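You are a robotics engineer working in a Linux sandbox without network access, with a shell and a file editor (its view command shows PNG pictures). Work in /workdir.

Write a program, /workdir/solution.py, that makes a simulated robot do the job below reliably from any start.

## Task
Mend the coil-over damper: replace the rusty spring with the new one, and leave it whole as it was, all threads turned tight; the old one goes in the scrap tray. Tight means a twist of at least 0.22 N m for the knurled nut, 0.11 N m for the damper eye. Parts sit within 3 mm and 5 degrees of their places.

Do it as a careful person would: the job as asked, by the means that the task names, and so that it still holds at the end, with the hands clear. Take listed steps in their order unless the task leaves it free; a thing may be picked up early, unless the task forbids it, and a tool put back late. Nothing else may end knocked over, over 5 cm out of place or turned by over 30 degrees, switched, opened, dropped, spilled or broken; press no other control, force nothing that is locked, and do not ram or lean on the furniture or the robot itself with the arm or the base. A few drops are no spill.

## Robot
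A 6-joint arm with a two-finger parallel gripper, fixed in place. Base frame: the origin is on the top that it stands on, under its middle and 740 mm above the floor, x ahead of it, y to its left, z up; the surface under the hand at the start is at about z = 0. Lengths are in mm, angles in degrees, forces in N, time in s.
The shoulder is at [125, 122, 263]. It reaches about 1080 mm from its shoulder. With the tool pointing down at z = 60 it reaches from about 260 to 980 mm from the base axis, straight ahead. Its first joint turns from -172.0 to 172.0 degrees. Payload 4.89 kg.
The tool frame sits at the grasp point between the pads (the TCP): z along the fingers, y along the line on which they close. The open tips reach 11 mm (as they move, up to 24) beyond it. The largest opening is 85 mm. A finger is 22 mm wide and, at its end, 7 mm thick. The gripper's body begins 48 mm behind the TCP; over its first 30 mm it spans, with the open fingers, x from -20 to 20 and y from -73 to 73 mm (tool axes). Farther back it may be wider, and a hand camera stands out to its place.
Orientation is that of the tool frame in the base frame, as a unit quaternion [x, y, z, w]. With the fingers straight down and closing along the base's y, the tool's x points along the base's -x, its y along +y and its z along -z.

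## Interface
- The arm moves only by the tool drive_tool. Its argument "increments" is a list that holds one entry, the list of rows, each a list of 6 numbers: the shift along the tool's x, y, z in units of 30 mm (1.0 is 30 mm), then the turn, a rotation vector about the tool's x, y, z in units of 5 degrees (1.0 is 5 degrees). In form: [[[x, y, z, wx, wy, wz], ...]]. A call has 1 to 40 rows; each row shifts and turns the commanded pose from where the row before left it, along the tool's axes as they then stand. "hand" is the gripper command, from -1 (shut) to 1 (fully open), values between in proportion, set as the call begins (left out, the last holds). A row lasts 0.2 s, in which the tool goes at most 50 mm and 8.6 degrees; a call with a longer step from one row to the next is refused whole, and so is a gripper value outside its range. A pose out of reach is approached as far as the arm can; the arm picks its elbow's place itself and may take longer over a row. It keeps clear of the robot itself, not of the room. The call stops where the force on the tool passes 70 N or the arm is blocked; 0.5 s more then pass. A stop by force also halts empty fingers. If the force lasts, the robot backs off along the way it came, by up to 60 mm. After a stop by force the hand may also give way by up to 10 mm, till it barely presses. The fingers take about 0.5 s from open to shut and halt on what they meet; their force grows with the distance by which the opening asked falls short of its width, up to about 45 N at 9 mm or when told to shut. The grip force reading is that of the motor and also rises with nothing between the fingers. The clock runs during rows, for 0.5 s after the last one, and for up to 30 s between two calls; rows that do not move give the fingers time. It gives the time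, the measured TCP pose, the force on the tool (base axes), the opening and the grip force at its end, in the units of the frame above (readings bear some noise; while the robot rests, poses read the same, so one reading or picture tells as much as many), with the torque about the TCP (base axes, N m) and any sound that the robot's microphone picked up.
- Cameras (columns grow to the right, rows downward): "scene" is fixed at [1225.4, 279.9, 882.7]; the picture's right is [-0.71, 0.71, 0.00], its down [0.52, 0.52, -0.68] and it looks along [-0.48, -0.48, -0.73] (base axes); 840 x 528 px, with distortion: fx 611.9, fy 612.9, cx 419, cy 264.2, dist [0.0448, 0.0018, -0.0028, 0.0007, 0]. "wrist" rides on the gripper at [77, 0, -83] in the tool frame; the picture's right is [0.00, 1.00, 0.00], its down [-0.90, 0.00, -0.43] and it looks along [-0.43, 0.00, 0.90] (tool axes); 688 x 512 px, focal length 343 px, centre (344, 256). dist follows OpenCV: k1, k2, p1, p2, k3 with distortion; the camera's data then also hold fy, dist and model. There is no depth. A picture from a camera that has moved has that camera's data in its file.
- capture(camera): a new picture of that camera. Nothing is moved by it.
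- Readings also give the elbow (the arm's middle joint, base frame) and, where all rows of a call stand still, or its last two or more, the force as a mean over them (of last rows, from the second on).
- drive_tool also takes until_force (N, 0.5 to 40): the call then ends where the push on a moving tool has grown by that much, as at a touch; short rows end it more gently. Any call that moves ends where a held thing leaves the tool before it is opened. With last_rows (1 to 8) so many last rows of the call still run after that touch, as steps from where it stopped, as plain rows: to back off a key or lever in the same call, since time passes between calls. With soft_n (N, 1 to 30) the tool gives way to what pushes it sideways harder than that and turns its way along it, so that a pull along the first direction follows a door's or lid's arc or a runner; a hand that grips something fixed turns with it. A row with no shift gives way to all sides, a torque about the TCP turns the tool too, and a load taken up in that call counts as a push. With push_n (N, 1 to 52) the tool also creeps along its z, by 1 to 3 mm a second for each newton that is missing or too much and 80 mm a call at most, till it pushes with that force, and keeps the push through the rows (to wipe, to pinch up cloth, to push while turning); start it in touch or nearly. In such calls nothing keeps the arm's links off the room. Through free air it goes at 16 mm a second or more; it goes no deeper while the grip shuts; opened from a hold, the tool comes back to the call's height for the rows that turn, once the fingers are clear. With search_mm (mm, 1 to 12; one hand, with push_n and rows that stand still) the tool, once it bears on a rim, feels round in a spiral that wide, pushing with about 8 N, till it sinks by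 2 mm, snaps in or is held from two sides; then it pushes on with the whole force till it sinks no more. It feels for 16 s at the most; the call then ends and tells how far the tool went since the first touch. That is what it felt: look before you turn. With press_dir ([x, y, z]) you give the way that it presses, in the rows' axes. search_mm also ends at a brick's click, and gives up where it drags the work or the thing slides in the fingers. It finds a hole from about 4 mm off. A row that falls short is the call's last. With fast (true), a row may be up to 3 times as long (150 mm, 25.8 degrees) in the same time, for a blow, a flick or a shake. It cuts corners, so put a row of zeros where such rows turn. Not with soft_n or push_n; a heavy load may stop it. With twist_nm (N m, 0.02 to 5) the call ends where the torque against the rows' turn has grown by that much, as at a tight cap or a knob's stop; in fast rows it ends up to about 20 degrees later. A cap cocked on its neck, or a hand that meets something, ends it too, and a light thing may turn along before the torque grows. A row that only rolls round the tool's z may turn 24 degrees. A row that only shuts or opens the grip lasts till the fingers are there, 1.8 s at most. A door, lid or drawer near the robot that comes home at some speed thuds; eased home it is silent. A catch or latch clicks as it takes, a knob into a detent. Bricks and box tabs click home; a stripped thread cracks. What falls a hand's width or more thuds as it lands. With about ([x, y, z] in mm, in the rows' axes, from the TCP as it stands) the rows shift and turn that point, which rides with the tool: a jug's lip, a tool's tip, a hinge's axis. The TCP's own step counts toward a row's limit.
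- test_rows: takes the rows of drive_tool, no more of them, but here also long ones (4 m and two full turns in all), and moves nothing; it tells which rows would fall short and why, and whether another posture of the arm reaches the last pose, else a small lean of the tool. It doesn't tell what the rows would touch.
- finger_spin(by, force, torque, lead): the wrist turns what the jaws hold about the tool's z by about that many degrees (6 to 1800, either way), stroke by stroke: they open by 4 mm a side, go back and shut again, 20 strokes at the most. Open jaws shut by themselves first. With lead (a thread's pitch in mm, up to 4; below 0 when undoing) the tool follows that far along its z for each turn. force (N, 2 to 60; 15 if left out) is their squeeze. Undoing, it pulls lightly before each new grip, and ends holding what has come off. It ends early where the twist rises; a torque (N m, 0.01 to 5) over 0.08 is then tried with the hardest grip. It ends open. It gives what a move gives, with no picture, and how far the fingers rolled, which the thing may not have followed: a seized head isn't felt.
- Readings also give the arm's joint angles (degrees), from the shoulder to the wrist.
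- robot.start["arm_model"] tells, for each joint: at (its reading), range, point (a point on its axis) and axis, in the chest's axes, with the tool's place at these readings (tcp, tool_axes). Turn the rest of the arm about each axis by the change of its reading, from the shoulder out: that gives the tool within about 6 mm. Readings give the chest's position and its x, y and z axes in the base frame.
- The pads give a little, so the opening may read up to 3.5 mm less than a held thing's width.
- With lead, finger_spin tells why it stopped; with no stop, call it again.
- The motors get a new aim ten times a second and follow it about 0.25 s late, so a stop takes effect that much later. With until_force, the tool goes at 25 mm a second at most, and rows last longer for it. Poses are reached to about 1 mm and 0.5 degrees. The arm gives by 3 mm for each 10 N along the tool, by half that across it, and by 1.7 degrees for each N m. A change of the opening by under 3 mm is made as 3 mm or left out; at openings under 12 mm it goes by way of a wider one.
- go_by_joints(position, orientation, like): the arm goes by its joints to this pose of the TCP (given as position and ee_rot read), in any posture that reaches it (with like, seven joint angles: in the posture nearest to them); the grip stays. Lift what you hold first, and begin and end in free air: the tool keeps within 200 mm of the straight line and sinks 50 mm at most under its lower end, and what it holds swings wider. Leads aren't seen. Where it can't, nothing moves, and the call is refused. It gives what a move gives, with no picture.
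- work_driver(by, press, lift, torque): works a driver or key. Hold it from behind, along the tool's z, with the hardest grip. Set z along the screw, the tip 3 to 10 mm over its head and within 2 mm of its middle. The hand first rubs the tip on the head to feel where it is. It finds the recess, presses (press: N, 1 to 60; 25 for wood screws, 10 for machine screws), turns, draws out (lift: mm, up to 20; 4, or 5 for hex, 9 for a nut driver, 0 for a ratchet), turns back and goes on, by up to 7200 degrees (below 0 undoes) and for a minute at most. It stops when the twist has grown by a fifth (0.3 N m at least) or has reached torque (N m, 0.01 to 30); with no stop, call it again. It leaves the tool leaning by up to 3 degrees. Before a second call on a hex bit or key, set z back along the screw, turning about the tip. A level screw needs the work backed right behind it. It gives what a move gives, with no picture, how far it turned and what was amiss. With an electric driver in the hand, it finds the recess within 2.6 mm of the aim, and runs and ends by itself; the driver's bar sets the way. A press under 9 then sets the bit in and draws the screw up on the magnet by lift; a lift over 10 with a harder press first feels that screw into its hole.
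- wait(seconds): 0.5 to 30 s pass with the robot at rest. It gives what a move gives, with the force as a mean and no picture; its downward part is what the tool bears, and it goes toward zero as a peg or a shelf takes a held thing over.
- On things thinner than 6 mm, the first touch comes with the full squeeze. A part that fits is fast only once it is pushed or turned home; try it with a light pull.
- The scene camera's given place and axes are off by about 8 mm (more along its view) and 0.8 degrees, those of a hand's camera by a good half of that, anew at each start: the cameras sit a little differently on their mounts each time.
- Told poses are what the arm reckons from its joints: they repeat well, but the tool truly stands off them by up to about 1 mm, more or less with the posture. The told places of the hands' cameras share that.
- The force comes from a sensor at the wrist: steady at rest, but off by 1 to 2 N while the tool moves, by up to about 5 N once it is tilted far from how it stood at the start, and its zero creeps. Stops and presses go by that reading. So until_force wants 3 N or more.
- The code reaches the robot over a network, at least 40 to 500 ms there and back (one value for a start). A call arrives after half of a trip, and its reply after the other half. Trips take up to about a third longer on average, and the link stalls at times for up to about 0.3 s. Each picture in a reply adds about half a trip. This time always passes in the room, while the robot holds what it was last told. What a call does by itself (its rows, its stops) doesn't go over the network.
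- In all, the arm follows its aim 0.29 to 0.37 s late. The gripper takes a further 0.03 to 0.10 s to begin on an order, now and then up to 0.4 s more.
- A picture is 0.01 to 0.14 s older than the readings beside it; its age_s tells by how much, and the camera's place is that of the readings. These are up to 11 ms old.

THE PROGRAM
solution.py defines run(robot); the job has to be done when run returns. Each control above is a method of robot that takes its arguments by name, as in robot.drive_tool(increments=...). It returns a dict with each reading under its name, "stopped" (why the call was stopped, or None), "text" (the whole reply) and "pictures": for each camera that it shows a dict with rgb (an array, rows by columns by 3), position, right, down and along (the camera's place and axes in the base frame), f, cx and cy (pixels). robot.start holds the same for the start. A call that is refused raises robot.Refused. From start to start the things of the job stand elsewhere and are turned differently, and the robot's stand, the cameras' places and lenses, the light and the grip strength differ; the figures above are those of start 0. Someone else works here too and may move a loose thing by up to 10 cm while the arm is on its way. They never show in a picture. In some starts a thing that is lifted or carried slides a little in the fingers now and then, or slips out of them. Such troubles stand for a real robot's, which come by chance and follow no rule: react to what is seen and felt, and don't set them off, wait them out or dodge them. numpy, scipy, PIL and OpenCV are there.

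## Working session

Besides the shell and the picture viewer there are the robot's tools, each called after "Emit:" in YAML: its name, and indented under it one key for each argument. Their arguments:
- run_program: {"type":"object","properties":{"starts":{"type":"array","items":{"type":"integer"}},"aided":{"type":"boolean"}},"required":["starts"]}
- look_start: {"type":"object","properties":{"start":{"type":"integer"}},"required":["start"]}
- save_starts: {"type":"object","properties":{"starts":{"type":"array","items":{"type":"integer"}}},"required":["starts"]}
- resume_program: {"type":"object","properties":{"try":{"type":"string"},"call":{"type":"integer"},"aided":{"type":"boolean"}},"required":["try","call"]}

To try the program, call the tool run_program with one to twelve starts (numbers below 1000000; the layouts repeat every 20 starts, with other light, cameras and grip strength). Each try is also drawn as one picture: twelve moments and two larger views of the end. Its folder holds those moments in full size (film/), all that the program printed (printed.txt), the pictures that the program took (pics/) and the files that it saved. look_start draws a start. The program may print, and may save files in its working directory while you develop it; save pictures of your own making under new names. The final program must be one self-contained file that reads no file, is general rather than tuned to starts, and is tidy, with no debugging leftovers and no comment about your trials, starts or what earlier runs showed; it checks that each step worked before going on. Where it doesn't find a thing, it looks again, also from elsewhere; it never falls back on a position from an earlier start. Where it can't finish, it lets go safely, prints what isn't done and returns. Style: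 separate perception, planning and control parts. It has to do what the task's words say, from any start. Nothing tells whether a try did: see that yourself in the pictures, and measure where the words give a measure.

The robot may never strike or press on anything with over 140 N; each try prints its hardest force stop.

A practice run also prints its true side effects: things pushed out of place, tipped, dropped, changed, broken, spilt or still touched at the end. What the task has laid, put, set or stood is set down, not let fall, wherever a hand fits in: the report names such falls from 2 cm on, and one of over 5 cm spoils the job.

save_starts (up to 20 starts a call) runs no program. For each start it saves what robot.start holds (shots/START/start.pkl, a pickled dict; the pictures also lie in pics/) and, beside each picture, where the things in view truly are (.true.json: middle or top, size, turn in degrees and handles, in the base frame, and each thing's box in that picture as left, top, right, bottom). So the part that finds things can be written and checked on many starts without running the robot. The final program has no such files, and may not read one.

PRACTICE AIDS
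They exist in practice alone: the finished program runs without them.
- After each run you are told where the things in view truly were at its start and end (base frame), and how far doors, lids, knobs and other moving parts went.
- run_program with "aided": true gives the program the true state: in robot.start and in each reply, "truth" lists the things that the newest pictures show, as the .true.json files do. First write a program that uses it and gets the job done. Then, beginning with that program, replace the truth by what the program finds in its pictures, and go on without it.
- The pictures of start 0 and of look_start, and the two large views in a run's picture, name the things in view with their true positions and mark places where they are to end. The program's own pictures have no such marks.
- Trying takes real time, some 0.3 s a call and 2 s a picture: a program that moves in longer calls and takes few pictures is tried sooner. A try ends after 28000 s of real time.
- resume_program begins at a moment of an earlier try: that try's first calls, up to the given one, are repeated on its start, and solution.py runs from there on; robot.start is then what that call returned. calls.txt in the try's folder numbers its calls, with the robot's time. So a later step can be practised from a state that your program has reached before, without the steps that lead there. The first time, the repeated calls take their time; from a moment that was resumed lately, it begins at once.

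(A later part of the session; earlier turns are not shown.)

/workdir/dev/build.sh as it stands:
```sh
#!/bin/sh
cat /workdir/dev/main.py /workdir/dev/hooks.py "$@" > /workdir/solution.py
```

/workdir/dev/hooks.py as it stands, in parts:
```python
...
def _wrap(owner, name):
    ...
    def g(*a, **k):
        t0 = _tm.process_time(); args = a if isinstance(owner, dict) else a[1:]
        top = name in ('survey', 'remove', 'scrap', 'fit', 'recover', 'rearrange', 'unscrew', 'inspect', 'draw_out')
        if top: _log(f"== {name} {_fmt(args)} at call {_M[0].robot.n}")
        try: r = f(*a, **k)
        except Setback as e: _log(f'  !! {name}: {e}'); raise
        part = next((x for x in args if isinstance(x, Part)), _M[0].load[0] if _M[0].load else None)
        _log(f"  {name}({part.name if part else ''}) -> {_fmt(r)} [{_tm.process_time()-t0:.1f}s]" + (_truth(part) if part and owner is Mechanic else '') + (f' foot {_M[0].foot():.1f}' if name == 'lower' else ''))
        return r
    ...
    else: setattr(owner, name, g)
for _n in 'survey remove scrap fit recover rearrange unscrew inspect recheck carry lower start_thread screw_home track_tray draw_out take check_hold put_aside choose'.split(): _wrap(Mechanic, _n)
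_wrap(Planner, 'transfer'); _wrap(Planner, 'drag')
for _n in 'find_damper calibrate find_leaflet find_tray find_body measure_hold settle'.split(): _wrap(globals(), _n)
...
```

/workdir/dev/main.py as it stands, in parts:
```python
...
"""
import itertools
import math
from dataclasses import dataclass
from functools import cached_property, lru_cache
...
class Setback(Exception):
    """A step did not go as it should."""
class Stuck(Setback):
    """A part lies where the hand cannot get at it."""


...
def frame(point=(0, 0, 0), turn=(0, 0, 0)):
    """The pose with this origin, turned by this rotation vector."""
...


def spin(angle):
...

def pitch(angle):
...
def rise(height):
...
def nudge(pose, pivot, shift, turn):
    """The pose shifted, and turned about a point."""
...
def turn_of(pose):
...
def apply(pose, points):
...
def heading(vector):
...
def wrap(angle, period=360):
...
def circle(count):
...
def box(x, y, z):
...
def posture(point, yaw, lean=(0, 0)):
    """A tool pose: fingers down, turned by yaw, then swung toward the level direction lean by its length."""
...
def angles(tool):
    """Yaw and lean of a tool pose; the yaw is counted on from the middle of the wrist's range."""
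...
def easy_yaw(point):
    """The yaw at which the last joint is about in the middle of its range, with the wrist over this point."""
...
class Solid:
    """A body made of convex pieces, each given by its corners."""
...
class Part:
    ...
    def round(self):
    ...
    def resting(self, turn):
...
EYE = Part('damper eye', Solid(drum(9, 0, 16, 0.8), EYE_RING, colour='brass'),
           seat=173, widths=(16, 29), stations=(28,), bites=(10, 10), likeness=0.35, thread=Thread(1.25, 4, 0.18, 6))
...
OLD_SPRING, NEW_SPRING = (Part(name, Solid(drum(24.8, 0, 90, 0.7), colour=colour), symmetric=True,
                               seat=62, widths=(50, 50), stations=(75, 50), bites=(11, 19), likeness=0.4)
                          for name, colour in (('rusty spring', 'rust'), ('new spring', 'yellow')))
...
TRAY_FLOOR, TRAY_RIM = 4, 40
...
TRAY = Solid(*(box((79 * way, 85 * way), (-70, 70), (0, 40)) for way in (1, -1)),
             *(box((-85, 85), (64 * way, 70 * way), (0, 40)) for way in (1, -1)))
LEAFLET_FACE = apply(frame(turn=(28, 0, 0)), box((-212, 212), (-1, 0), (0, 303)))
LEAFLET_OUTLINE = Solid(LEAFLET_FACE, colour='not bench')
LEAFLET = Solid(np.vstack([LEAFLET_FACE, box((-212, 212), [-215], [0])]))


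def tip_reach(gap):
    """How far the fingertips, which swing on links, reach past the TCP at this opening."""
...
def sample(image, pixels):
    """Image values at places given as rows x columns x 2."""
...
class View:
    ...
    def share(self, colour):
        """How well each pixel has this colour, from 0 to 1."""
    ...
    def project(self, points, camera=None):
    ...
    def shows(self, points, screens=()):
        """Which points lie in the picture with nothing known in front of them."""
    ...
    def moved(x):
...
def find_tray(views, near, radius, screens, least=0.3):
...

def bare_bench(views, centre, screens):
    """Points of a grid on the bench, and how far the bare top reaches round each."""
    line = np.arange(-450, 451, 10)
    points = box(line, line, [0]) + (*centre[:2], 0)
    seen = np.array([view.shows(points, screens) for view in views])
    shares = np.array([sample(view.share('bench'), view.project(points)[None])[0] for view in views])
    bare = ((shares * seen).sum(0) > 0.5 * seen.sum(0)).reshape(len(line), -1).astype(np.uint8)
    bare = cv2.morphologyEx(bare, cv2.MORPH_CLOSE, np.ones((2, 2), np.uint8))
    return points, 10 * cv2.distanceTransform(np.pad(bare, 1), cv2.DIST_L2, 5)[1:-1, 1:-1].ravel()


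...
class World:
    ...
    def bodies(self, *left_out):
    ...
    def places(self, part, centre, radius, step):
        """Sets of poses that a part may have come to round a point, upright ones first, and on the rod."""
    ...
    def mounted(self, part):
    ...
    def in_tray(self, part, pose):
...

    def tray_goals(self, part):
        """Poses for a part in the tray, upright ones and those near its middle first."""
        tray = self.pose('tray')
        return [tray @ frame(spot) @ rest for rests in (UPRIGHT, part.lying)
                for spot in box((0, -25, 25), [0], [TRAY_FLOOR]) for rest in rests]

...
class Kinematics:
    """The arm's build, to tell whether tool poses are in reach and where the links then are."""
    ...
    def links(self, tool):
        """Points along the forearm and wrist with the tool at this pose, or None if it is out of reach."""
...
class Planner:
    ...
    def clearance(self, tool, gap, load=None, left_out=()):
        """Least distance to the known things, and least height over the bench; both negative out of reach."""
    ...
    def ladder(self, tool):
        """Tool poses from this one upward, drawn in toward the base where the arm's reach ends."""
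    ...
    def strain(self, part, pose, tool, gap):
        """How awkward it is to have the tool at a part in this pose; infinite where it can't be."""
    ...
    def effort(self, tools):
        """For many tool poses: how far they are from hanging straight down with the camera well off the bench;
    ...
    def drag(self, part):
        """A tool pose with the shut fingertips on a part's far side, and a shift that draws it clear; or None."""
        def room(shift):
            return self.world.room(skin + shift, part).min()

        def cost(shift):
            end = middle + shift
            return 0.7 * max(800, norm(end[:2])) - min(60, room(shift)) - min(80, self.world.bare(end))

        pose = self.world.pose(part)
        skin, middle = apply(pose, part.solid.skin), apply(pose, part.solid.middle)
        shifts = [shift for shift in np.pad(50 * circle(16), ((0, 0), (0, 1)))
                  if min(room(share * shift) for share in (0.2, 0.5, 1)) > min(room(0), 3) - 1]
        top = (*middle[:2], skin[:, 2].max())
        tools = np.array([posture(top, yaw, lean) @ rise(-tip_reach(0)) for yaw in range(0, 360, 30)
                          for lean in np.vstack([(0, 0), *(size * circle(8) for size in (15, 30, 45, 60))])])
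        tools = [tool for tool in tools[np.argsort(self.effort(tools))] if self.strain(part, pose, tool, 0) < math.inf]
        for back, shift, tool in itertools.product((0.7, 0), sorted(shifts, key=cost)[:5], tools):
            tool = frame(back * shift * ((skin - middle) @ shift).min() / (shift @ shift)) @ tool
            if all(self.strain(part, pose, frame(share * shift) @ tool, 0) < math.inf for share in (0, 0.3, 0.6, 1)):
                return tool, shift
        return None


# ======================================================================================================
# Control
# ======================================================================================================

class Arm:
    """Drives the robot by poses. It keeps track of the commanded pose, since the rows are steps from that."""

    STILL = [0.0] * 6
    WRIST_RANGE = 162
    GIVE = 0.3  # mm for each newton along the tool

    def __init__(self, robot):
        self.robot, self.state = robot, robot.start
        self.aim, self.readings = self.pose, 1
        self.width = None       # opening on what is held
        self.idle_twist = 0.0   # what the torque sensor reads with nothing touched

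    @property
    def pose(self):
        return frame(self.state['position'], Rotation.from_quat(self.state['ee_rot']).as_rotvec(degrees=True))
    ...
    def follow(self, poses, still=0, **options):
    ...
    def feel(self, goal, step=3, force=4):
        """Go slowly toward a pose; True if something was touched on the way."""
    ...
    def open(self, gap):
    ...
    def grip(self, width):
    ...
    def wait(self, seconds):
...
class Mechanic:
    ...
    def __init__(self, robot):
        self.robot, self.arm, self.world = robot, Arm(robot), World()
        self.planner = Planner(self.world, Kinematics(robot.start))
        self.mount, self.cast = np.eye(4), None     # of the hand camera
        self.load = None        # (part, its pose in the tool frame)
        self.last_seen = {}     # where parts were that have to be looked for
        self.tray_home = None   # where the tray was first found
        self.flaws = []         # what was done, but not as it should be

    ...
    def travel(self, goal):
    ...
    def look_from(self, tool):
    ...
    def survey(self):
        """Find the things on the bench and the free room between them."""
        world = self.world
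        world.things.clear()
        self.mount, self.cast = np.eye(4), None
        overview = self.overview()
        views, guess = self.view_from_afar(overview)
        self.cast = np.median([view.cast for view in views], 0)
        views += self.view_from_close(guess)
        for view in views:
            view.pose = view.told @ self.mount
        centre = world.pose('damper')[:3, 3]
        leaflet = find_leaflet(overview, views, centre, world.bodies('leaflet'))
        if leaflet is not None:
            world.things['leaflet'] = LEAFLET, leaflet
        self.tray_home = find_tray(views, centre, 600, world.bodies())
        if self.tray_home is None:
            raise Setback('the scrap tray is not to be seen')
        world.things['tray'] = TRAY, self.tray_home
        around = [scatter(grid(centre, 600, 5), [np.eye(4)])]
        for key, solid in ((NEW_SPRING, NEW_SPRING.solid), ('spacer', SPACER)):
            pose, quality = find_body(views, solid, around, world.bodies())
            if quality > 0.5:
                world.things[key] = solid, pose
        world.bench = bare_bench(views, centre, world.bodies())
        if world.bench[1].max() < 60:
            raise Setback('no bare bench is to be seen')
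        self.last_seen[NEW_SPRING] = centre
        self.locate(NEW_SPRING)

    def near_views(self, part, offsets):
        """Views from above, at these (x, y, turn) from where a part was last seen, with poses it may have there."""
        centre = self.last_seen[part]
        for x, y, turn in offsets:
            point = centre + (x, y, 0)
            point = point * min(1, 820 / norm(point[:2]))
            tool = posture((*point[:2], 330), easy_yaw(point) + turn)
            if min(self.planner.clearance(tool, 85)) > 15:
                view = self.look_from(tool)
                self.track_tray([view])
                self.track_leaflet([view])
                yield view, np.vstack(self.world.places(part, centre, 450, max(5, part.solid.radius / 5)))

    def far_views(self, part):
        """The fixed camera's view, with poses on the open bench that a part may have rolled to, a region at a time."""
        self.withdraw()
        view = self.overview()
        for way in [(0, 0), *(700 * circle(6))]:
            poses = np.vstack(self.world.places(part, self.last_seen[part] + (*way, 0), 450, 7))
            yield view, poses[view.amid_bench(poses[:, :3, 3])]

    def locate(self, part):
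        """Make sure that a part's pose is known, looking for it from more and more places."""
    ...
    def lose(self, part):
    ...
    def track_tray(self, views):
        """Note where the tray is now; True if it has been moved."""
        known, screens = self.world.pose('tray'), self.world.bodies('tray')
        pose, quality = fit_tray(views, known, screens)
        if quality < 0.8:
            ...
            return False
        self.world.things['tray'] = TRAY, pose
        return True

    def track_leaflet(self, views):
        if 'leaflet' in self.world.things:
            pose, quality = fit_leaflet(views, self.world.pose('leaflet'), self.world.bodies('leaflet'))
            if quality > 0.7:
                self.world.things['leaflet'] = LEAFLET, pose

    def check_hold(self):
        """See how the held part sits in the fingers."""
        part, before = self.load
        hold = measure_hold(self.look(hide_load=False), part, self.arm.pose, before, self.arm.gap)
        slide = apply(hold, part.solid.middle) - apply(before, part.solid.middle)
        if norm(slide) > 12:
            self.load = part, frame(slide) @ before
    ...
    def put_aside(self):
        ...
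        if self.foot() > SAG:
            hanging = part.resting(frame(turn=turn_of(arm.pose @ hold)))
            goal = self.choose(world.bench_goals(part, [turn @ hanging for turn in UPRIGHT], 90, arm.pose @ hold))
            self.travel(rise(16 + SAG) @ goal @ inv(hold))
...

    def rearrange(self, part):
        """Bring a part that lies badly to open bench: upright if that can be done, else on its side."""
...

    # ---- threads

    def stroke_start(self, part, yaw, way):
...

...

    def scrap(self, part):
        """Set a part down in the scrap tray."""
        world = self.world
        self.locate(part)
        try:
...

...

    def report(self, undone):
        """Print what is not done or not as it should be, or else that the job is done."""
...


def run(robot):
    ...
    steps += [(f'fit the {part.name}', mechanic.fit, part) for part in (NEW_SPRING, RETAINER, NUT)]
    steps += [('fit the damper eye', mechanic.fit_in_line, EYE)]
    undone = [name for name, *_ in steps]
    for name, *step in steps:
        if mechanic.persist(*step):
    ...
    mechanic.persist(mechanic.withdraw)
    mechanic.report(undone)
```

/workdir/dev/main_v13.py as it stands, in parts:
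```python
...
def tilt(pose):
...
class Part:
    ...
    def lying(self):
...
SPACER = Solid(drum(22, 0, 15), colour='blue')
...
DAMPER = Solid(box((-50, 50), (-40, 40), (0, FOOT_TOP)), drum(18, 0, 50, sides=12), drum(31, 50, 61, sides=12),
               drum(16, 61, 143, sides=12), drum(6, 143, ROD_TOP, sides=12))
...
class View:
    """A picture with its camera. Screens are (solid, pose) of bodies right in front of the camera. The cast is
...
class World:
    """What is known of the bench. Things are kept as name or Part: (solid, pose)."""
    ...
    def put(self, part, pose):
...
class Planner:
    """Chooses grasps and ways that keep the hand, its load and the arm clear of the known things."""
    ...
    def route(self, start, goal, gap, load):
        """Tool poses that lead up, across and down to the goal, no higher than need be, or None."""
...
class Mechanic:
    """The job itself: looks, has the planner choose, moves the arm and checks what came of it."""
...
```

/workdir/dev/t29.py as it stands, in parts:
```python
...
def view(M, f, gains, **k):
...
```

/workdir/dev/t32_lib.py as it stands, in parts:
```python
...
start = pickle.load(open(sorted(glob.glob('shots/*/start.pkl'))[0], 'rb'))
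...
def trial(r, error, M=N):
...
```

View /tmp/m.png

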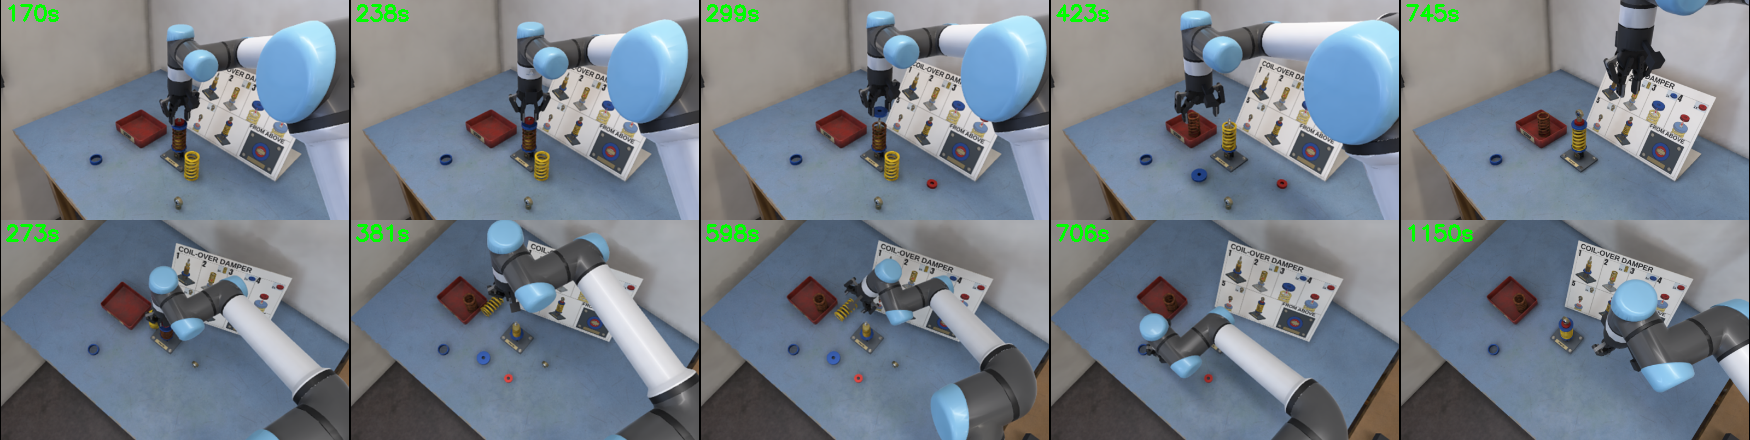

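```bash
cd /workdir && cat > solution.py <<'EOF'
def run(robot):
    print(robot.start['text'][:1500])
    print(robot.start['stopped'])
EOF
```

```text
(no output)
```

Emit:
resume_program:
  try: "036_start170"
  call: 228
  aided: false

```text
start 170: the program ran to its end; ended at 469 s after 0 calls; force stops 0; side effects: scrap tray was pushed out of place; damper rusty is still touched; picture: runs/037_start170/film.png
truly, at the start (base frame, mm): new spring middle [602.0, -58.0, 45.0], turned 106.0 degrees; spring retainer middle [810.0, -155.0, 154.0], turned 180.0 degrees; knurled nut middle [810.0, -155.0, 167.0], turned -180.0 degrees; damper eye middle [810.0, -155.0, 194.0], turned 180.0 degrees; rusty spring middle [810.0, -155.0, 107.0], turned 180.0 degrees; scrap tray top [1030.0, -155.0, 4.0], turned 180.0 degrees
truly, at the end (base frame, mm): new spring middle [602.0, -58.0, 45.0], turned 106.0 degrees; spring retainer middle [861.0, -4.0, 8.0], turned 180.0 degrees; knurled nut middle [731.0, -6.0, 5.0], turned 113.0 degrees; damper eye middle [650.0, -185.0, 21.0], turned 180.0 degrees; rusty spring middle [636.0, -299.0, 309.0], turned 12.0 degrees; scrap tray top [1082.0, -174.0, 4.0], turned -155.0 degrees; leaflet middle [912.0, -393.0, 133.0], turned -179.0 degrees
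time_s: 468.4
position: [627.6, -304.3, 339.0]
ee_rot: [0.399, 0.792, 0.357, -0.295]
wrist_force: [-0.7, -0.1, -2.3]
ft_torque: [-0.03, -0.12, 0.04]
finger_gap: 48.7
grasp_force: 36.2
joint angles: [-48.9, 49.6, 0.0, 37.9, 35.8, 67.2, -6.7]
elbow: [277.9, -239.0, 539.1]
joints allow a turn about the tool's z of: [180.0, -160.0]
the forearm leant on something, up to 34 N
chest position: [-0.1, 0.1, 263.2]
chest axes: [[1.0, -0.0001, -0.0001], [0.0001, 1.0, -0.0001], [0.0001, 0.0001, 1.0]]
stops so far: 1
stopped in row 28: the arm was blocked (forearm on something outside); the commanded pose is now the measured one
stopped in row 28: the arm was blocked (forearm on something outside); the commanded pose is now the measured one
```

```bash
cd /workdir && cp dev/main_v13.py solution.py && md5sum solution.py
```

```text
6e56fe9bb492e49643cbceedc4d0d301  solution.py
```

```bash
cd /workdir && cat > dev/t38.py <<'EOF'
from t32_lib import *
K = Kinematics(start)
tool = frame([627.6, -304.3, 339.0], Rotation.from_quat([0.399, 0.792, 0.357, -0.295]).as_rotvec(degrees=True))
print('angles', angles(tool), 'closing line z', tool[2, 1].round(2)); print(K.links(tool)[[0, 28, 29, 30, 31]].round())
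ims = []
for r in ('runs/036_start170', 'runs/036_start168', 'runs/035_start159', 'runs/036_start163', 'runs/036_start164', 'runs/035_start157'):
    things, mount = trial(r, np.eye(4))
    fs = sorted(glob.glob(r + '/pics/*_wrist.png'))[1:]
    nfar = next(i for i, f in enumerate(fs) if pic(f)['position'][2] < 480)
    D = things['damper']; D = D if D[:2, 0] @ D[:2, 3] > 0 else D @ spin(180)
    xs, ys = np.arange(-900, 700, 5.), np.arange(-600, 600, 5.)
    pts = apply(D, box(xs, ys, [0]))
    row = []
    for views in ([view(N, f, np.ones(3), mount=mount) for f in fs[:nfar + 2]], [view(N, r + '/pics/001_scene.png', np.ones(3))]):
        seen = np.array([v.shows(pts) for v in views]); acc = np.zeros((len(pts), 3))
        for v, s in zip(views, seen): acc += s[:, None] * sample(v.rgb, v.project(pts).reshape(len(xs), -1, 2)).reshape(-1, 3)
        im = (acc / seen.sum(0).clip(1)[:, None]).reshape(len(xs), len(ys), 3).astype(np.uint8)[..., ::-1].copy()
        P = lambda p: tuple(((apply(inv(D), p)[[1, 0]] + (600, 900)) / 5).astype(int).tolist())
        for y in range(-600, 600, 100): cv2.line(im, ((y + 600) // 5, 0), ((y + 600) // 5, 8), (255, 255, 255))
        cv2.circle(im, P(np.zeros(3)), 5, (0, 0, 255), 2); cv2.circle(im, P(D[:3, 3]), 3, (0, 255, 0), -1)
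        for p in apply(things['leaflet'], LEAFLET.corners): cv2.circle(im, P(p), 2, (255, 0, 255), -1)
        if '170' in r:
            for p in K.links(tool): cv2.circle(im, P(p), 2, (0, 255, 255), -1)
        row.append(im)
    print(r, 'damper', D[:2, 3].round(), 'leaflet rear y in damper frame', apply(inv(D) @ things['leaflet'], LEAFLET.corners)[:, 1].min().round())
    ims.append(np.vstack(row))
cv2.imwrite('/tmp/m.png', cv2.resize(np.hstack(ims), None, fx=1.2, fy=1.2))
EOF
python3 dev/t38.py
```

```text
angles (-53.47682310857011, array([-12.2457557 ,  53.77151251])) closing line z 0.33
[[ 275. -242.  538.]
 [ 535. -535.  556.]
 [ 631. -451.  556.]
 [ 672. -498.  477.]
 [ 655. -424.  425.]]
runs/036_start170 damper [ 810. -156.] leaflet rear y in damper frame -359.0
runs/036_start168 damper [ 463. -682.] leaflet rear y in damper frame -407.0
runs/035_start159 damper [ 760. -255.] leaflet rear y in damper frame -424.0
runs/036_start163 damper [ 810. -205.] leaflet rear y in damper frame -343.0
runs/036_start164 damper [ 760. -155.] leaflet rear y in damper frame -351.0
runs/035_start157 damper [ 463. -682.] leaflet rear y in damper frame -391.0
```

View /tmp/m.png

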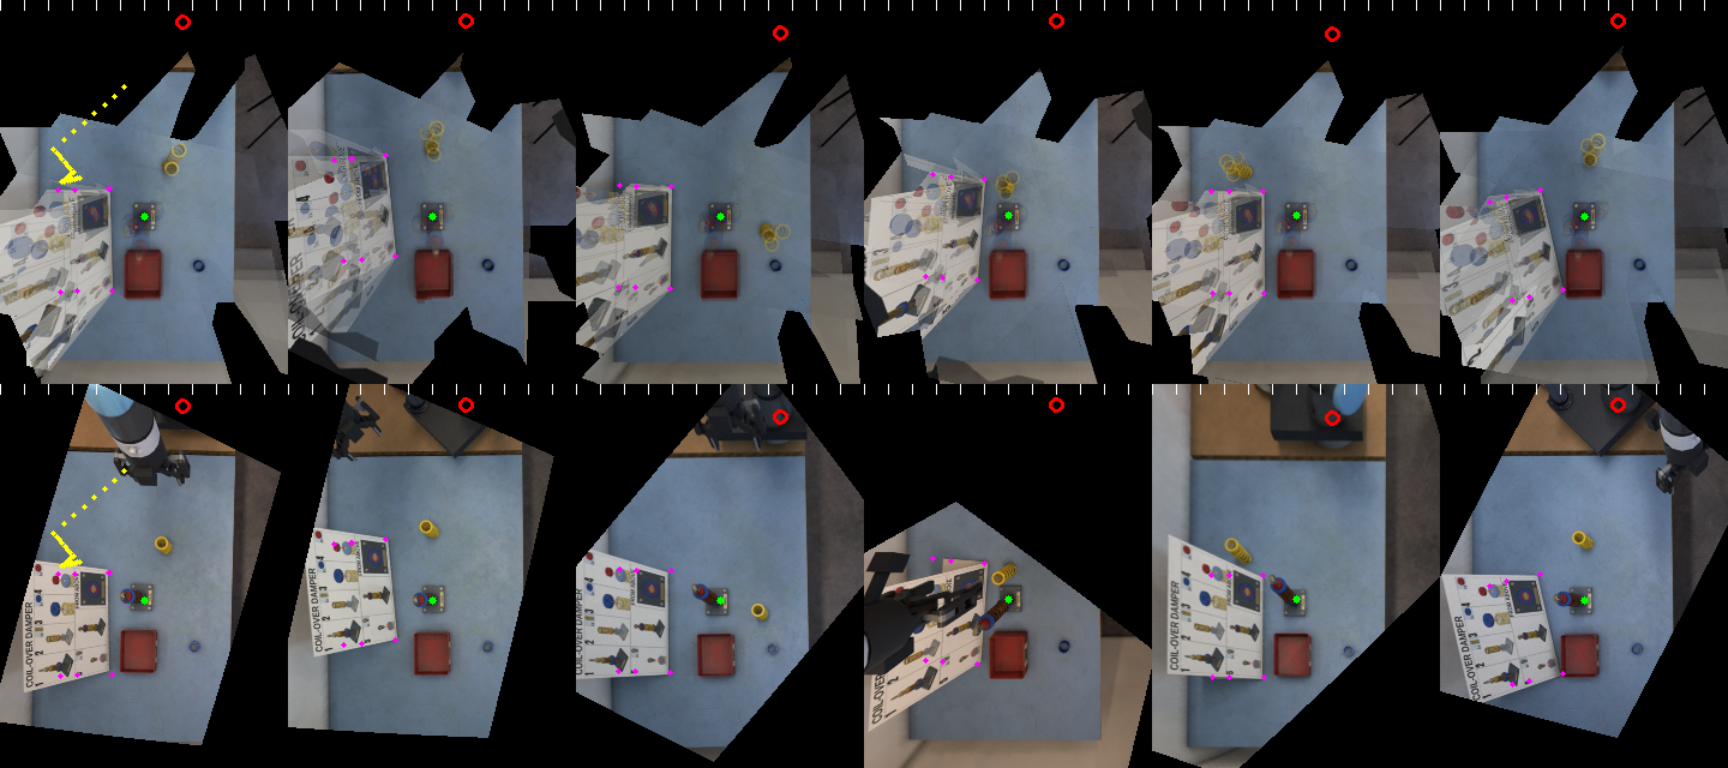

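```bash
cd /workdir && grep -l "stopped on its way" runs/*/printed.txt | tr '\n' ' '; echo; grep -l "leant" runs/*/log.txt | tr '\n' ' '; echo; python3 - <<'EOF'
s = open('dev/main.py').read()
def swap(old, new):
    global s
    assert s.count(old) == 1, (s.count(old), old)
    s = s.replace(old, new)

swap("import itertools\nimport math\n", "import contextlib\nimport itertools\nimport math\n")
swap('''    """A part lies where the hand cannot get at it."""''', '''    """A thing lies where the hand cannot get at it."""''')

# ---- shapes
swap('''LEAFLET = Solid(np.vstack([LEAFLET_FACE, box((-212, 212), [-215], [0])]))
''', '''LEAFLET = Solid(np.vstack([LEAFLET_FACE, box((-212, 212), [-215], [0])]))
# Higher up, where the arm's thick joints pass, the wall is given a margin.
WALL = Solid(box((-1500, 1500), (0, 500), (0, 1500)), box((-1500, 1500), (-25, 500), (200, 1500)))
''')

# ---- perception
a, b = s.index('def bare_bench('), s.index('# ====', s.index('def bare_bench('))
s = s[:a] + '''def is_bench(views, points, screens):
    """Which points most of the pictures that show them show as bare bench top."""
    seen = np.array([view.shows(points, screens) for view in views])
    shares = np.array([sample(view.share('bench'), view.project(points)[None])[0] for view in views])
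    return (shares * seen).sum(0) > 0.5 * seen.sum(0)


def bare_bench(views, centre, screens):
    """Points of a grid on the bench, and how far the bare top reaches round each."""
    line = np.arange(-450, 451, 10)
    points = box(line, line, [0]) + (*centre[:2], 0)
    bare = is_bench(views, points, screens).reshape(len(line), -1).astype(np.uint8)
    bare = cv2.morphologyEx(bare, cv2.MORPH_CLOSE, np.ones((2, 2), np.uint8))
    return points, 10 * cv2.distanceTransform(np.pad(bare, 1), cv2.DIST_L2, 5)[1:-1, 1:-1].ravel()


def find_wall(views, leaflet, tray, screens):
    """The wall behind the leaflet, with y into it: square with the tray, where the bench top is seen to end."""
    axes = min((tray @ spin(turn) for turn in range(0, 360, 90)), key=lambda pose: pose[:3, 1] @ leaflet[:3, 1])
    line = np.arange(-700, 701, 10)
    bare = is_bench(views, apply(axes, box(line, line, [0])), screens).reshape(len(line), -1)
    behind = apply(inv(axes) @ leaflet, LEAFLET.corners)[:, 1].max()
    return axes @ frame((0, np.max(line[bare.sum(0) >= 8], initial=behind), 0))


''' + s[b:]

# ---- planning
swap('''    def tray_goals(self, part):''', '''    def tray_keys(self):
        """The tray and what would move with it."""
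        def over(solid, pose):
            return (np.abs(apply(inv(self.pose('tray')) @ pose, solid.middle)[:2]) < (85, 70)).all()

        return [key for key, body in self.things.items() if over(*body)]

    def tray_goals(self, part):''')
swap('''                return tool, shift
        return None
''', '''                return tool, shift
        return None

    def slide(self, goal, gap):
        """Tool poses that slide the tray to a goal, pinched by one of its walls, or None."""
        world, tray, moving = self.world, self.world.pose('tray'), self.world.tray_keys()
        shift, turn = goal[:3, 3] - tray[:3, 3], wrap(heading(goal[:, 0]) - heading(tray[:, 0]), 180)
        way = np.array([nudge(tray, tray[:3, 3], share * shift, (0, 0, share * turn)) for share in np.linspace(0, 1, 21)])
        room = [world.room(apply(pose, TRAY.skin), 'leaflet', *moving).min() for pose in way]
        if min(room) < min(0, room[0]) - 3:
            return None
        grips = [spin(side) @ frame((along * length, wall, TRAY_RIM - 18)) @ spin(about) @ pitch(180 + swing)
                 for side, wall, length in ((0, 68, 55), (90, 83, 40), (180, 68, 55), (270, 83, 40))
                 for along in (-1, -0.5, 0, 0.5, 1) for about in (0, 180) for swing in range(-60, 61, 15)]
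        paths = [way @ grip @ rise(-tip_reach(0)) for grip in grips]
        costs = [self.effort(path).mean() for path in paths]
        for index in np.argsort(costs)[:np.isfinite(costs).sum()]:
            path = paths[index]
            if self.strain(None, tray, path[0], gap) < 35 and all(
                    min(self.clearance(tool, gap, left_out=moving)) > 5 for tool in [*path[::4], rise(50) @ path[-1]]):
                return list(path)
        return None
''')

# ---- control
swap('''        self.tray_home = None   # where the tray was first found
''', '''        self.tray_home = None   # where the tray belongs
        self.fallen = False     # a part has fallen, and may have knocked the tray aside
''')
swap('''        world.things['tray'] = TRAY, self.tray_home
''', '''        world.things['tray'] = TRAY, self.tray_home
        if 'leaflet' in world.things:
            world.things['wall'] = WALL, find_wall(views, world.pose('leaflet'), self.tray_home, world.bodies())
''')
a, b = s.index('    def near_views('), s.index('    def far_views(')
s = s[:a] + '''    def views_over(self, centre, offsets):
        """Views from above, at those of these (x, y, turn) from a point where there is room for the arm."""
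        for x, y, turn in offsets:
            point = centre + (x, y, 0)
            point = point * min(1, 820 / norm(point[:2]))
            tool = posture((*point[:2], 330), easy_yaw(point) + turn)
            if min(self.planner.clearance(tool, 85)) > 15:
                yield self.look_from(tool)

    def near_views(self, part, offsets):
        """Views from above where a part was last seen, each with poses that it may have there."""
        centre = self.last_seen[part]
        for view in self.views_over(centre, offsets):
            self.track_tray([view])
            self.track_leaflet([view])
            yield view, np.vstack(self.world.places(part, centre, 450, max(5, part.solid.radius / 5)))

''' + s[b:]
swap('''        """Note where the tray is now; True if it has been moved."""''', '''        """Note where the tray is now; True if it has been moved. Unless a fall may have done that, it stays there."""''')
swap('''        self.world.things['tray'] = TRAY, pose
        return True
''', '''        self.world.things['tray'] = TRAY, pose
        if not self.fallen:
            self.tray_home = pose
        return True

    def tray_is_home(self):
        """Look at the tray from three sides and note where it is; True if that is about where it belongs."""
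        views = list(self.views_over(self.tray_home[:3, 3], [(0, 0, turn) for turn in (0, 70, -70)]))
        pose = find_tray(views, self.tray_home[:3, 3], 220, self.world.bodies('tray'))
        if pose is None:
            raise Stuck('the scrap tray is not to be seen')
        self.world.things['tray'] = TRAY, pose
        change = inv(self.tray_home) @ pose
        return norm(change[:2, 3]) < 35 and abs(wrap(heading(change[:, 0]), 180)) < 20
''')
swap('''            hanging = part.resting(frame(turn=turn_of(arm.pose @ hold)))
''', '''            closing = arm.pose[:3, 1]
            level = frame(turn=np.degrees(np.cross(closing, closing * (1, 1, 0)) / norm(closing[:2])))
            hanging = part.resting(frame(turn=turn_of(level @ arm.pose @ hold)))
''')
swap('''    # ---- threads
''', '''    def slide_tray(self, path, gap):
        """Pinch the tray's wall at the first of these tool poses, follow the others and let go."""
        arm, world = self.arm, self.world
        arm.open(gap)
        self.travel(rise(35) @ path[0])
        if arm.feel(path[0]):
            self.planner.balked.append(path[0])
            raise Setback('the fingers did not get to the wall of the scrap tray')
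        arm.grip(2)
        arm.follow([rise(0.7) @ tool for tool in path], still=1, until_force=20)
        for key in world.tray_keys():
            world.things[key] = world.things[key][0], arm.aim @ inv(rise(0.7) @ path[0]) @ world.pose(key)
        arm.open(gap)
        arm.follow(self.planner.ladder(arm.aim)[1:5])
        arm.open(85)

    # ---- threads
''')
swap('''    def scrap(self, part):
        """Set a part down in the scrap tray."""
        world = self.world
''', '''    def restore_tray(self):
        """If a fall has knocked the tray aside, slide it back, first clearing the rusty spring out of its way."""
        world, gap = self.world, 30
        for _ in range(4):
            self.fallen = self.fallen and not self.tray_is_home()
            if not self.fallen:
                return
            if OLD_SPRING in world.things and not world.mounted(OLD_SPRING):
                self.lose(OLD_SPRING)
            self.locate(OLD_SPRING)
            path = self.planner.slide(self.tray_home, gap)
            if path:
                self.slide_tray(path, gap)
            elif world.mounted(OLD_SPRING) or world.in_tray(OLD_SPRING, world.pose(OLD_SPRING)):
                break
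            else:
                self.rearrange(OLD_SPRING)
        raise Stuck('the scrap tray cannot be brought back to its place')

    def scrap(self, part):
        """Set a part down in the scrap tray."""
        world = self.world
        with contextlib.suppress(Stuck):
            self.restore_tray()
''')
swap('''            self.load = None
            arm.wait(4)''', '''            self.load, self.fallen = None, True
            arm.wait(4)''')
a, b = s.index('    def report(self, undone):'), s.index('def run(robot):')
s = s[:a].rstrip() + '\n\n\n' + s[b:]
swap('''    steps += [('fit the damper eye', mechanic.fit_in_line, EYE)]
''', '''    steps += [('fit the damper eye', mechanic.fit_in_line, EYE)]
    steps += [('see that the scrap tray is in its place', mechanic.restore_tray)]
''')
swap('''    mechanic.report(undone)
''', '''    remarks = [f'Not done: {name}.' for name in undone] + [f'Amiss: {flaw}.' for flaw in mechanic.flaws]
    print('\\n'.join(remarks) or 'The damper is mended and the rusty spring is scrapped.')
''')
swap('''        way = np.array([nudge(tray, tray[:3, 3], share * shift, (0, 0, share * turn)) for share in np.linspace(0, 1, 21)])
''', '''        way = np.array([nudge(tray, tray[:3, 3], step * shift / 20, (0, 0, step * turn / 20)) for step in range(21)])
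''')
open('dev/main.py', 'w').write(s)
EOF
awk 'length > 120' dev/main.py
cat > dev/t39.py <<'EOF'
"""The wall's distance from the damper, as found on the saved pictures."""
from t32_lib import *
out = {}
for s, r in sorted(runs.items())[int(args[0])::2]:
    try: things, mount = trial(r, np.eye(4))
    except N.Setback as e: print(s, e); continue
    out.setdefault(s % 20, []).append(int(-(inv(things['wall']) @ things['damper'])[1, 3]))
for k in sorted(out): print(k, out[k])
EOF
export OMP_NUM_THREADS=1; timeout 570 python3 dev/t39.py 0 > /tmp/a.txt 2>&1 & cd /workdir && OMP_NUM_THREADS=1 timeout 570 python3 dev/t39.py 1 > /tmp/b.txt 2>&1; wait; sort -n /tmp/a.txt /tmp/b.txt
```

```text
runs/031_start123/printed.txt runs/036_start170/printed.txt 

0 [440, 439, 440, 439, 439]
1 [440, 439, 439, 440, 439, 439]
2 [440, 439, 439, 440, 440]
3 [439]
3 [440, 440, 439, 440, 440]
4 [439, 440, 439, 439, 439]
5 [439, 440, 440, 439, 440, 440]
6 [440, 439, 439, 439, 439]
7 [439]
7 [440, 440, 439, 439, 440, 439]
8 [439, 439, 439, 439, 440, 439]
8 [439]
9 [440, 440, 440, 439, 440, 439]
9 [440]
10 [439]
10 [440, 440, 439, 439, 439, 440]
11 [439, 439, 440, 439, 439, 440]
12 [439, 439, 439, 439, 440, 439, 439]
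13 [443, 443, 442, 443, 444, 443]
14 [439, 440, 441, 439, 439, 439]
15 [439, 439, 439, 439, 439, 438]
16 [440, 439, 439, 439, 440]
17 [440, 440, 439, 439, 440]
17 [440]
18 [439, 440, 440, 440, 439]
19 [439, 439, 439, 439, 439]
```

```bash
cd /workdir && md5sum solution.py dev/main_v13.py && cat > dev/t40.py <<'EOF'
"""Slide plans for trays knocked aside at random."""
from t32_lib import *
solids = {'damper': DAMPER, 'tray': TRAY, 'leaflet': LEAFLET, 'spacer': SPACER, 'wall': WALL}
rng = np.random.default_rng(1)
for s in map(int, args):
    things, mount = trial(runs[s], np.eye(4)); home = things['tray']
    out = (home[:3, 3] - things['damper'][:3, 3]) / 220; n = ok = 0; t = time.time(); leans = []
    while n < 14:
        w = World(); P = Planner(w, Kinematics(start))
        for k in solids: w.things[k] = solids[k], things[k]
        shift = apply(spin(rng.uniform(-60, 60)), out) * rng.uniform(35, 100)
        tray = nudge(home, home[:3, 3], shift, (0, 0, rng.uniform(-35, 35)))
        if w.room(apply(tray, TRAY.skin), 'tray').min() < 0: continue
        w.things['tray'] = TRAY, tray; n += 1; inside = n % 2
        if inside: w.put(OLD_SPRING, tray @ frame((rng.uniform(-30, 30), rng.uniform(-15, 15), 4)) @ [np.eye(4), OLD_SPRING.lying[int(rng.integers(48))]][n % 4 // 2])
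        path = P.slide(home, 30)
        if path and P.route(posture((700, -100, 330), 0), rise(35) @ path[0], 30, None): ok += 1; leans.append(round(180 - tilt(path[0])))
        else: print('  no plan' if not path else '  no route', shift.round(), 'spring inside' * inside, round(norm(tray[:2, 3])))
    print(s, ok, 'of', n, 'leans', leans, f'{(time.time() - t) / n:.1f}s each', flush=True)
EOF
export OMP_NUM_THREADS=1; python3 dev/t40.py 170 168 163 > /tmp/a.txt 2>&1 & cd /workdir && OMP_NUM_THREADS=1 python3 dev/t40.py 159 156 157 > /tmp/b.txt 2>&1; wait; cat /tmp/a.txt /tmp/b.txt
cat > dev/mkresume2.py <<'EOF'
"""mkresume2.py RUN 'code' -> dev/resume.py : harness with the world from a run's survey pictures"""
from t32_lib import *
r = 'runs/' + args[0]; things, mount = trial(r, np.eye(4))
fs = sorted(glob.glob(r + '/pics/*_wrist.png'))[1:3]
cast = np.median([N.View(pic(f)).cast for f in fs], 0)
things = {k: v.round(4).tolist() for k, v in things.items()}
open('dev/resume.py', 'w').write(f'''

def _resumed(robot):
    robot.start.setdefault('arm_model', {start['arm_model']!r})
    m = Mechanic(robot); m.mount = np.array({mount.round(6).tolist()}); m.cast = np.array({cast.tolist()})
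    T = {{k: np.array(v) for k, v in {things!r}.items()}}
    for k, solid in {{'damper': DAMPER, 'tray': TRAY, 'leaflet': LEAFLET, 'spacer': SPACER, 'wall': WALL}}.items():
        m.world.things[k] = solid, T[k]
    m.tray_home = T['tray']
    line = np.arange(-450, 451, 10); pts = box(line, line, [0]) + (*m.world.pose('damper')[:2, 3], 0)
    m.world.bench = pts, np.where((pts[:, 0] > 520) & (pts[:, 1] < 150) & (pts[:, 1] > -400), 100., 0.)
    {args[1]}
_run = _resumed
''')
EOF
sed -i "s/top = name in ('survey',/top = name in ('restore_tray', 'slide_tray', 'survey',/; s/for _n in 'survey remove/for _n in 'restore_tray slide_tray tray_is_home survey remove/; s/_wrap(Planner, 'drag')/_wrap(Planner, 'drag'); _wrap(Planner, 'slide')/" dev/hooks.py
python3 dev/mkresume2.py 036_start170 "m.world.put(NEW_SPRING, T['new spring']); m.world.put(RETAINER, frame((861, -4, 0))); m.world.put(NUT, frame((731, -6, 0))); m.world.put(EYE, frame((650, -185, 0))); m.load = OLD_SPRING, np.eye(4); m.recover(); print(m.persist(m.scrap, OLD_SPRING), m.persist(m.restore_tray), m.flaws); m.withdraw()" && sh dev/build.sh dev/resume.py && python3 -c "import ast;ast.parse(open('solution.py').read())"
```

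```text
6e56fe9bb492e49643cbceedc4d0d301  solution.py
6e56fe9bb492e49643cbceedc4d0d301  dev/main_v13.py
  no plan [97.  3. -0.] spring inside 1137
  no plan [ 81. -30.  -0.] spring inside 1126
  no plan [92. 22. -0.]  1130
  no plan [ 79. -43.  -0.]  1126
  no plan [84.  2. -0.] spring inside 1124
170 9 of 14 leans [15, 15, 15, 15, 15, 15, 15, 15, 15] 0.1s each
  no plan [ 85. -29.  -0.] spring inside 1116
  no plan [ 97. -15.  -0.]  1113
  no plan [ 63. -69.  -0.] spring inside 1135
  no plan [ 46. -22.  -0.] spring inside 1087
  no plan [-12. -88.  -0.]  1107
  no plan [ 28. -48.  -0.] spring inside 1097
  no plan [ 18. -60.  -0.]  1101
  no plan [ 52. -29.  -0.] spring inside 1097
  no plan [ 31. -63.  -0.] spring inside 1111
  no plan [ 40. -16.  -0.] spring inside 1079
  no plan [ 47. -56.  -0.]  1115
168 3 of 14 leans [45, 45, 15] 0.1s each
  no plan [53. 27. -0.] spring inside 1099
  no plan [ 50. -24.  -0.]  1106
  no plan [98. 16. -0.] spring inside 1145
  no plan [93. 19. -0.]  1140
  no plan [ 48. -37.  -0.] spring inside 1107
  no plan [78. 21. -0.]  1125
  no plan [ 56. -24.  -0.] spring inside 1112
  no plan [ 58. -15.  -0.] spring inside 1112
  no plan [ 76. -36.  -0.]  1134
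163 5 of 14 leans [15, 15, 15, 15, 15] 0.1s each
  no plan [98.  2. -0.] spring inside 1109
159 13 of 14 leans [0, 15, 15, 15, 0, 15, 15, 15, 15, 15, 15, 0, 15] 0.1s each
  no plan [79. 58. -0.] spring inside 1113
  no plan [ 54. -71.  -0.] spring inside 1107
  no plan [69. 35. -0.]  1106
156 11 of 14 leans [15, 15, 15, 15, 15, 15, 15, 15, 15, 15, 15] 0.1s each
  no plan [ 46. -56.  -0.] spring inside 1113
  no plan [ 79. -58.  -0.]  1134
  no plan [ 83. -15.  -0.] spring inside 1103
  no plan [ 28. -28.  -0.]  1080
  no plan [  8. -43.  -0.] spring inside 1080
  no plan [ 33. -30.  -0.]  1084
  no plan [ 29. -45.  -0.] spring inside 1094
  no plan [ 69. -40.  -0.] spring inside 1114
  no plan [ 68. -70.  -0.]  1137
  no plan [ 61. -17.  -0.] spring inside 1091
  no plan [ 51. -29.  -0.] spring inside 1094
  no plan [ 29. -32.  -0.]  1083
157 2 of 14 leans [15, 45] 0.1s each
```

Emit:
resume_program:
  try: "036_start170"
  call: 181
  aided: false

```text
start 170: the program ran to its end; ended at 478 s after 53 calls; force stops 0; side effects: none; picture: runs/038_start170/film.png
truly, at the start (base frame, mm): new spring middle [602.0, -58.0, 45.0], turned 106.0 degrees; spring retainer middle [810.0, -155.0, 154.0], turned 180.0 degrees; knurled nut middle [810.0, -155.0, 167.0], turned -180.0 degrees; damper eye middle [810.0, -155.0, 194.0], turned 180.0 degrees; rusty spring middle [810.0, -155.0, 107.0], turned 180.0 degrees; scrap tray top [1030.0, -155.0, 4.0], turned 180.0 degrees
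truly, at the end (base frame, mm): new spring middle [602.0, -58.0, 45.0], turned 106.0 degrees; spring retainer middle [861.0, -4.0, 8.0], turned 180.0 degrees; knurled nut middle [731.0, -6.0, 5.0], turned 113.0 degrees; damper eye middle [650.0, -185.0, 21.0], turned 180.0 degrees; rusty spring middle [1004.0, -155.0, 29.0], turned 121.0 degrees; scrap tray top [1029.0, -156.0, 4.0], turned -180.0 degrees
True True []
```

```bash
cd /workdir && cp dev/main_v13.py solution.py && d=$(ls -d runs/*_start170 | tail -1) && echo $d && grep -v "^      #\|settle\|measure_hold" $d/log.txt | cut -c1-170 | head -60; grep -A14 "== slide_tray" $d/log.txt | cut -c1-230 | head -24
```

```text
runs/038_start170
== recover () at call 0
  recover() -> None [0.0s]
== scrap (rusty spring) at call 4
== restore_tray () at call 4
  find_tray() -> <[1082.2, -174.3, -0.0] head 25.8 tilt 0.0> [0.2s]
  tray_is_home() -> False [0.4s]
  find_tray() -> None [0.0s]
  track_tray() -> False [0.1s]
== inspect (rusty spring, [890.7, -257.9, 24.8]) at call 12
  find_body() -> (<[922.4, -287.7, 24.8] head -142.9 tilt 90.0>, 0.65) [0.6s]
  inspect(rusty spring) -> True [0.9s]
  slide() -> list [0.1s]
== slide_tray (list, 30) at call 16
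  slide_tray() -> None [0.1s]
  find_tray() -> <[1029.4, -156.6, -0.0] head 0.4 tilt 0.0> [0.2s]
  tray_is_home() -> True [0.3s]
  restore_tray() -> None [1.9s]
  transfer(rusty spring) -> Plan(tool=<[892.0, -247.4, 26.7] yaw 127 lean [9.0, -12.0]> gap=76) [0.3s]
  transfer(rusty spring) -> Plan(tool=<[892.0, -247.4, 26.7] yaw 127 lean [9.0, -12.0]> gap=76) [0.3s]
  recheck(rusty spring) -> 0.34 [0.0s]
  transfer(rusty spring) -> Plan(tool=<[891.9, -247.2, 26.7] yaw 127 lean [9.0, -12.0]> gap=76) [0.3s]
  recheck(rusty spring) -> 0.21 [0.0s]
  check_hold(rusty spring) -> None [0.0s]
  take(rusty spring) -> None [0.8s]
  choose(rusty spring) -> <[1043.2, -134.0, 28.8] head 120.4 tilt 90.0> [0.0s]
  check_hold(rusty spring) -> None [0.0s]
  check_hold(rusty spring) -> None [0.0s]
  carry(rusty spring) -> None [0.3s]
  track_tray(rusty spring) -> False [0.0s]
  lower(rusty spring) -> True [0.0s] foot 3.3
  recheck(rusty spring) -> 1.58 [0.0s]
  track_tray() -> False [0.0s]
  scrap(rusty spring) -> None [3.4s]
== restore_tray () at call 52
  restore_tray() -> None [0.0s]
== slide_tray (list, 30) at call 16
      #17 t=394.7 rows=3 {'hand': -0.2941176470588235} p=[890.5, -258.2, 134.8] yaw=-27.2 lean=[0.1, 0.2] F=[-0.47, -0.48, -0.33] T=0.02 Z=0.000 gap=29.6 
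      #18 t=397.6 rows=10 {} p=[998.3, -139.7, 78.9] yaw=25.7 lean=[13.4, 6.5] F=[-1.1, -0.6, -0.9] T=0.03 Z=0.000 gap=29.6 
      #19 t=401.1 rows=13 {'until_force': 4} p=[997.4, -140.4, 44.5] yaw=25.6 lean=[13.4, 6.5] F=[-0.5, -1.1, -0.8] T=0.06 Z=0.000 gap=29.6 
      #20 t=403.1 rows=4 {'hand': -1.0} p=[997.3, -140.4, 44.7] yaw=25.6 lean=[13.4, 6.5] F=[-0.51, -1.09, -0.28] T=0.08 Z=0.000 gap=2.7 
      #21 t=408.4 rows=22 {'until_force': 20} p=[968.2, -88.0, 45.0] yaw=0.0 lean=[14.9, 0.1] F=[-0.4, -0.6, -0.8] T=0.08 Z=0.000 gap=2.7 
      #22 t=410.1 rows=3 {'hand': -0.2941176470588235} p=[968.2, -88.0, 45.0] yaw=0.0 lean=[14.9, 0.1] F=[-0.43, -0.79, -1.1] T=0.03 Z=0.000 gap=30.0 
      #23 t=411.7 rows=4 {} p=[968.5, -88.0, 145.5] yaw=-0.0 lean=[14.9, 0.1] F=[-0.3, -0.6, -1.1] T=0.03 Z=0.000 gap=30.0 
      #24 t=413.8 rows=3 {'hand': 1.0} p=[968.5, -88.0, 145.2] yaw=-0.0 lean=[14.9, 0.1] F=[-0.39, -0.59, -1.22] T=0.03 Z=0.000 gap=85.3 
  slide_tray() -> None [0.1s]
      #25 t=416.9 rows=11 {} p=[810.9, -122.5, 329.5] yaw=-19.8 lean=[-0.0, -0.2] F=[-0.5, -0.1, -0.9] T=0.01 Z=0.000 gap=85.3 
      #26 picture v007
      #27 t=420.1 rows=10 {} p=[811.1, -122.3, 329.1] yaw=50.4 lean=[0.0, -0.1] F=[-0.9, -0.3, -0.8] T=0.01 Z=0.000 gap=85.3 
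      #28 picture v008
      #29 t=425.2 rows=19 {} p=[811.1, -122.3, 329.2] yaw=-89.8 lean=[-0.3, -0.2] F=[-0.5, -0.5, -0.4] T=0.02 Z=0.000 gap=85.3 
```

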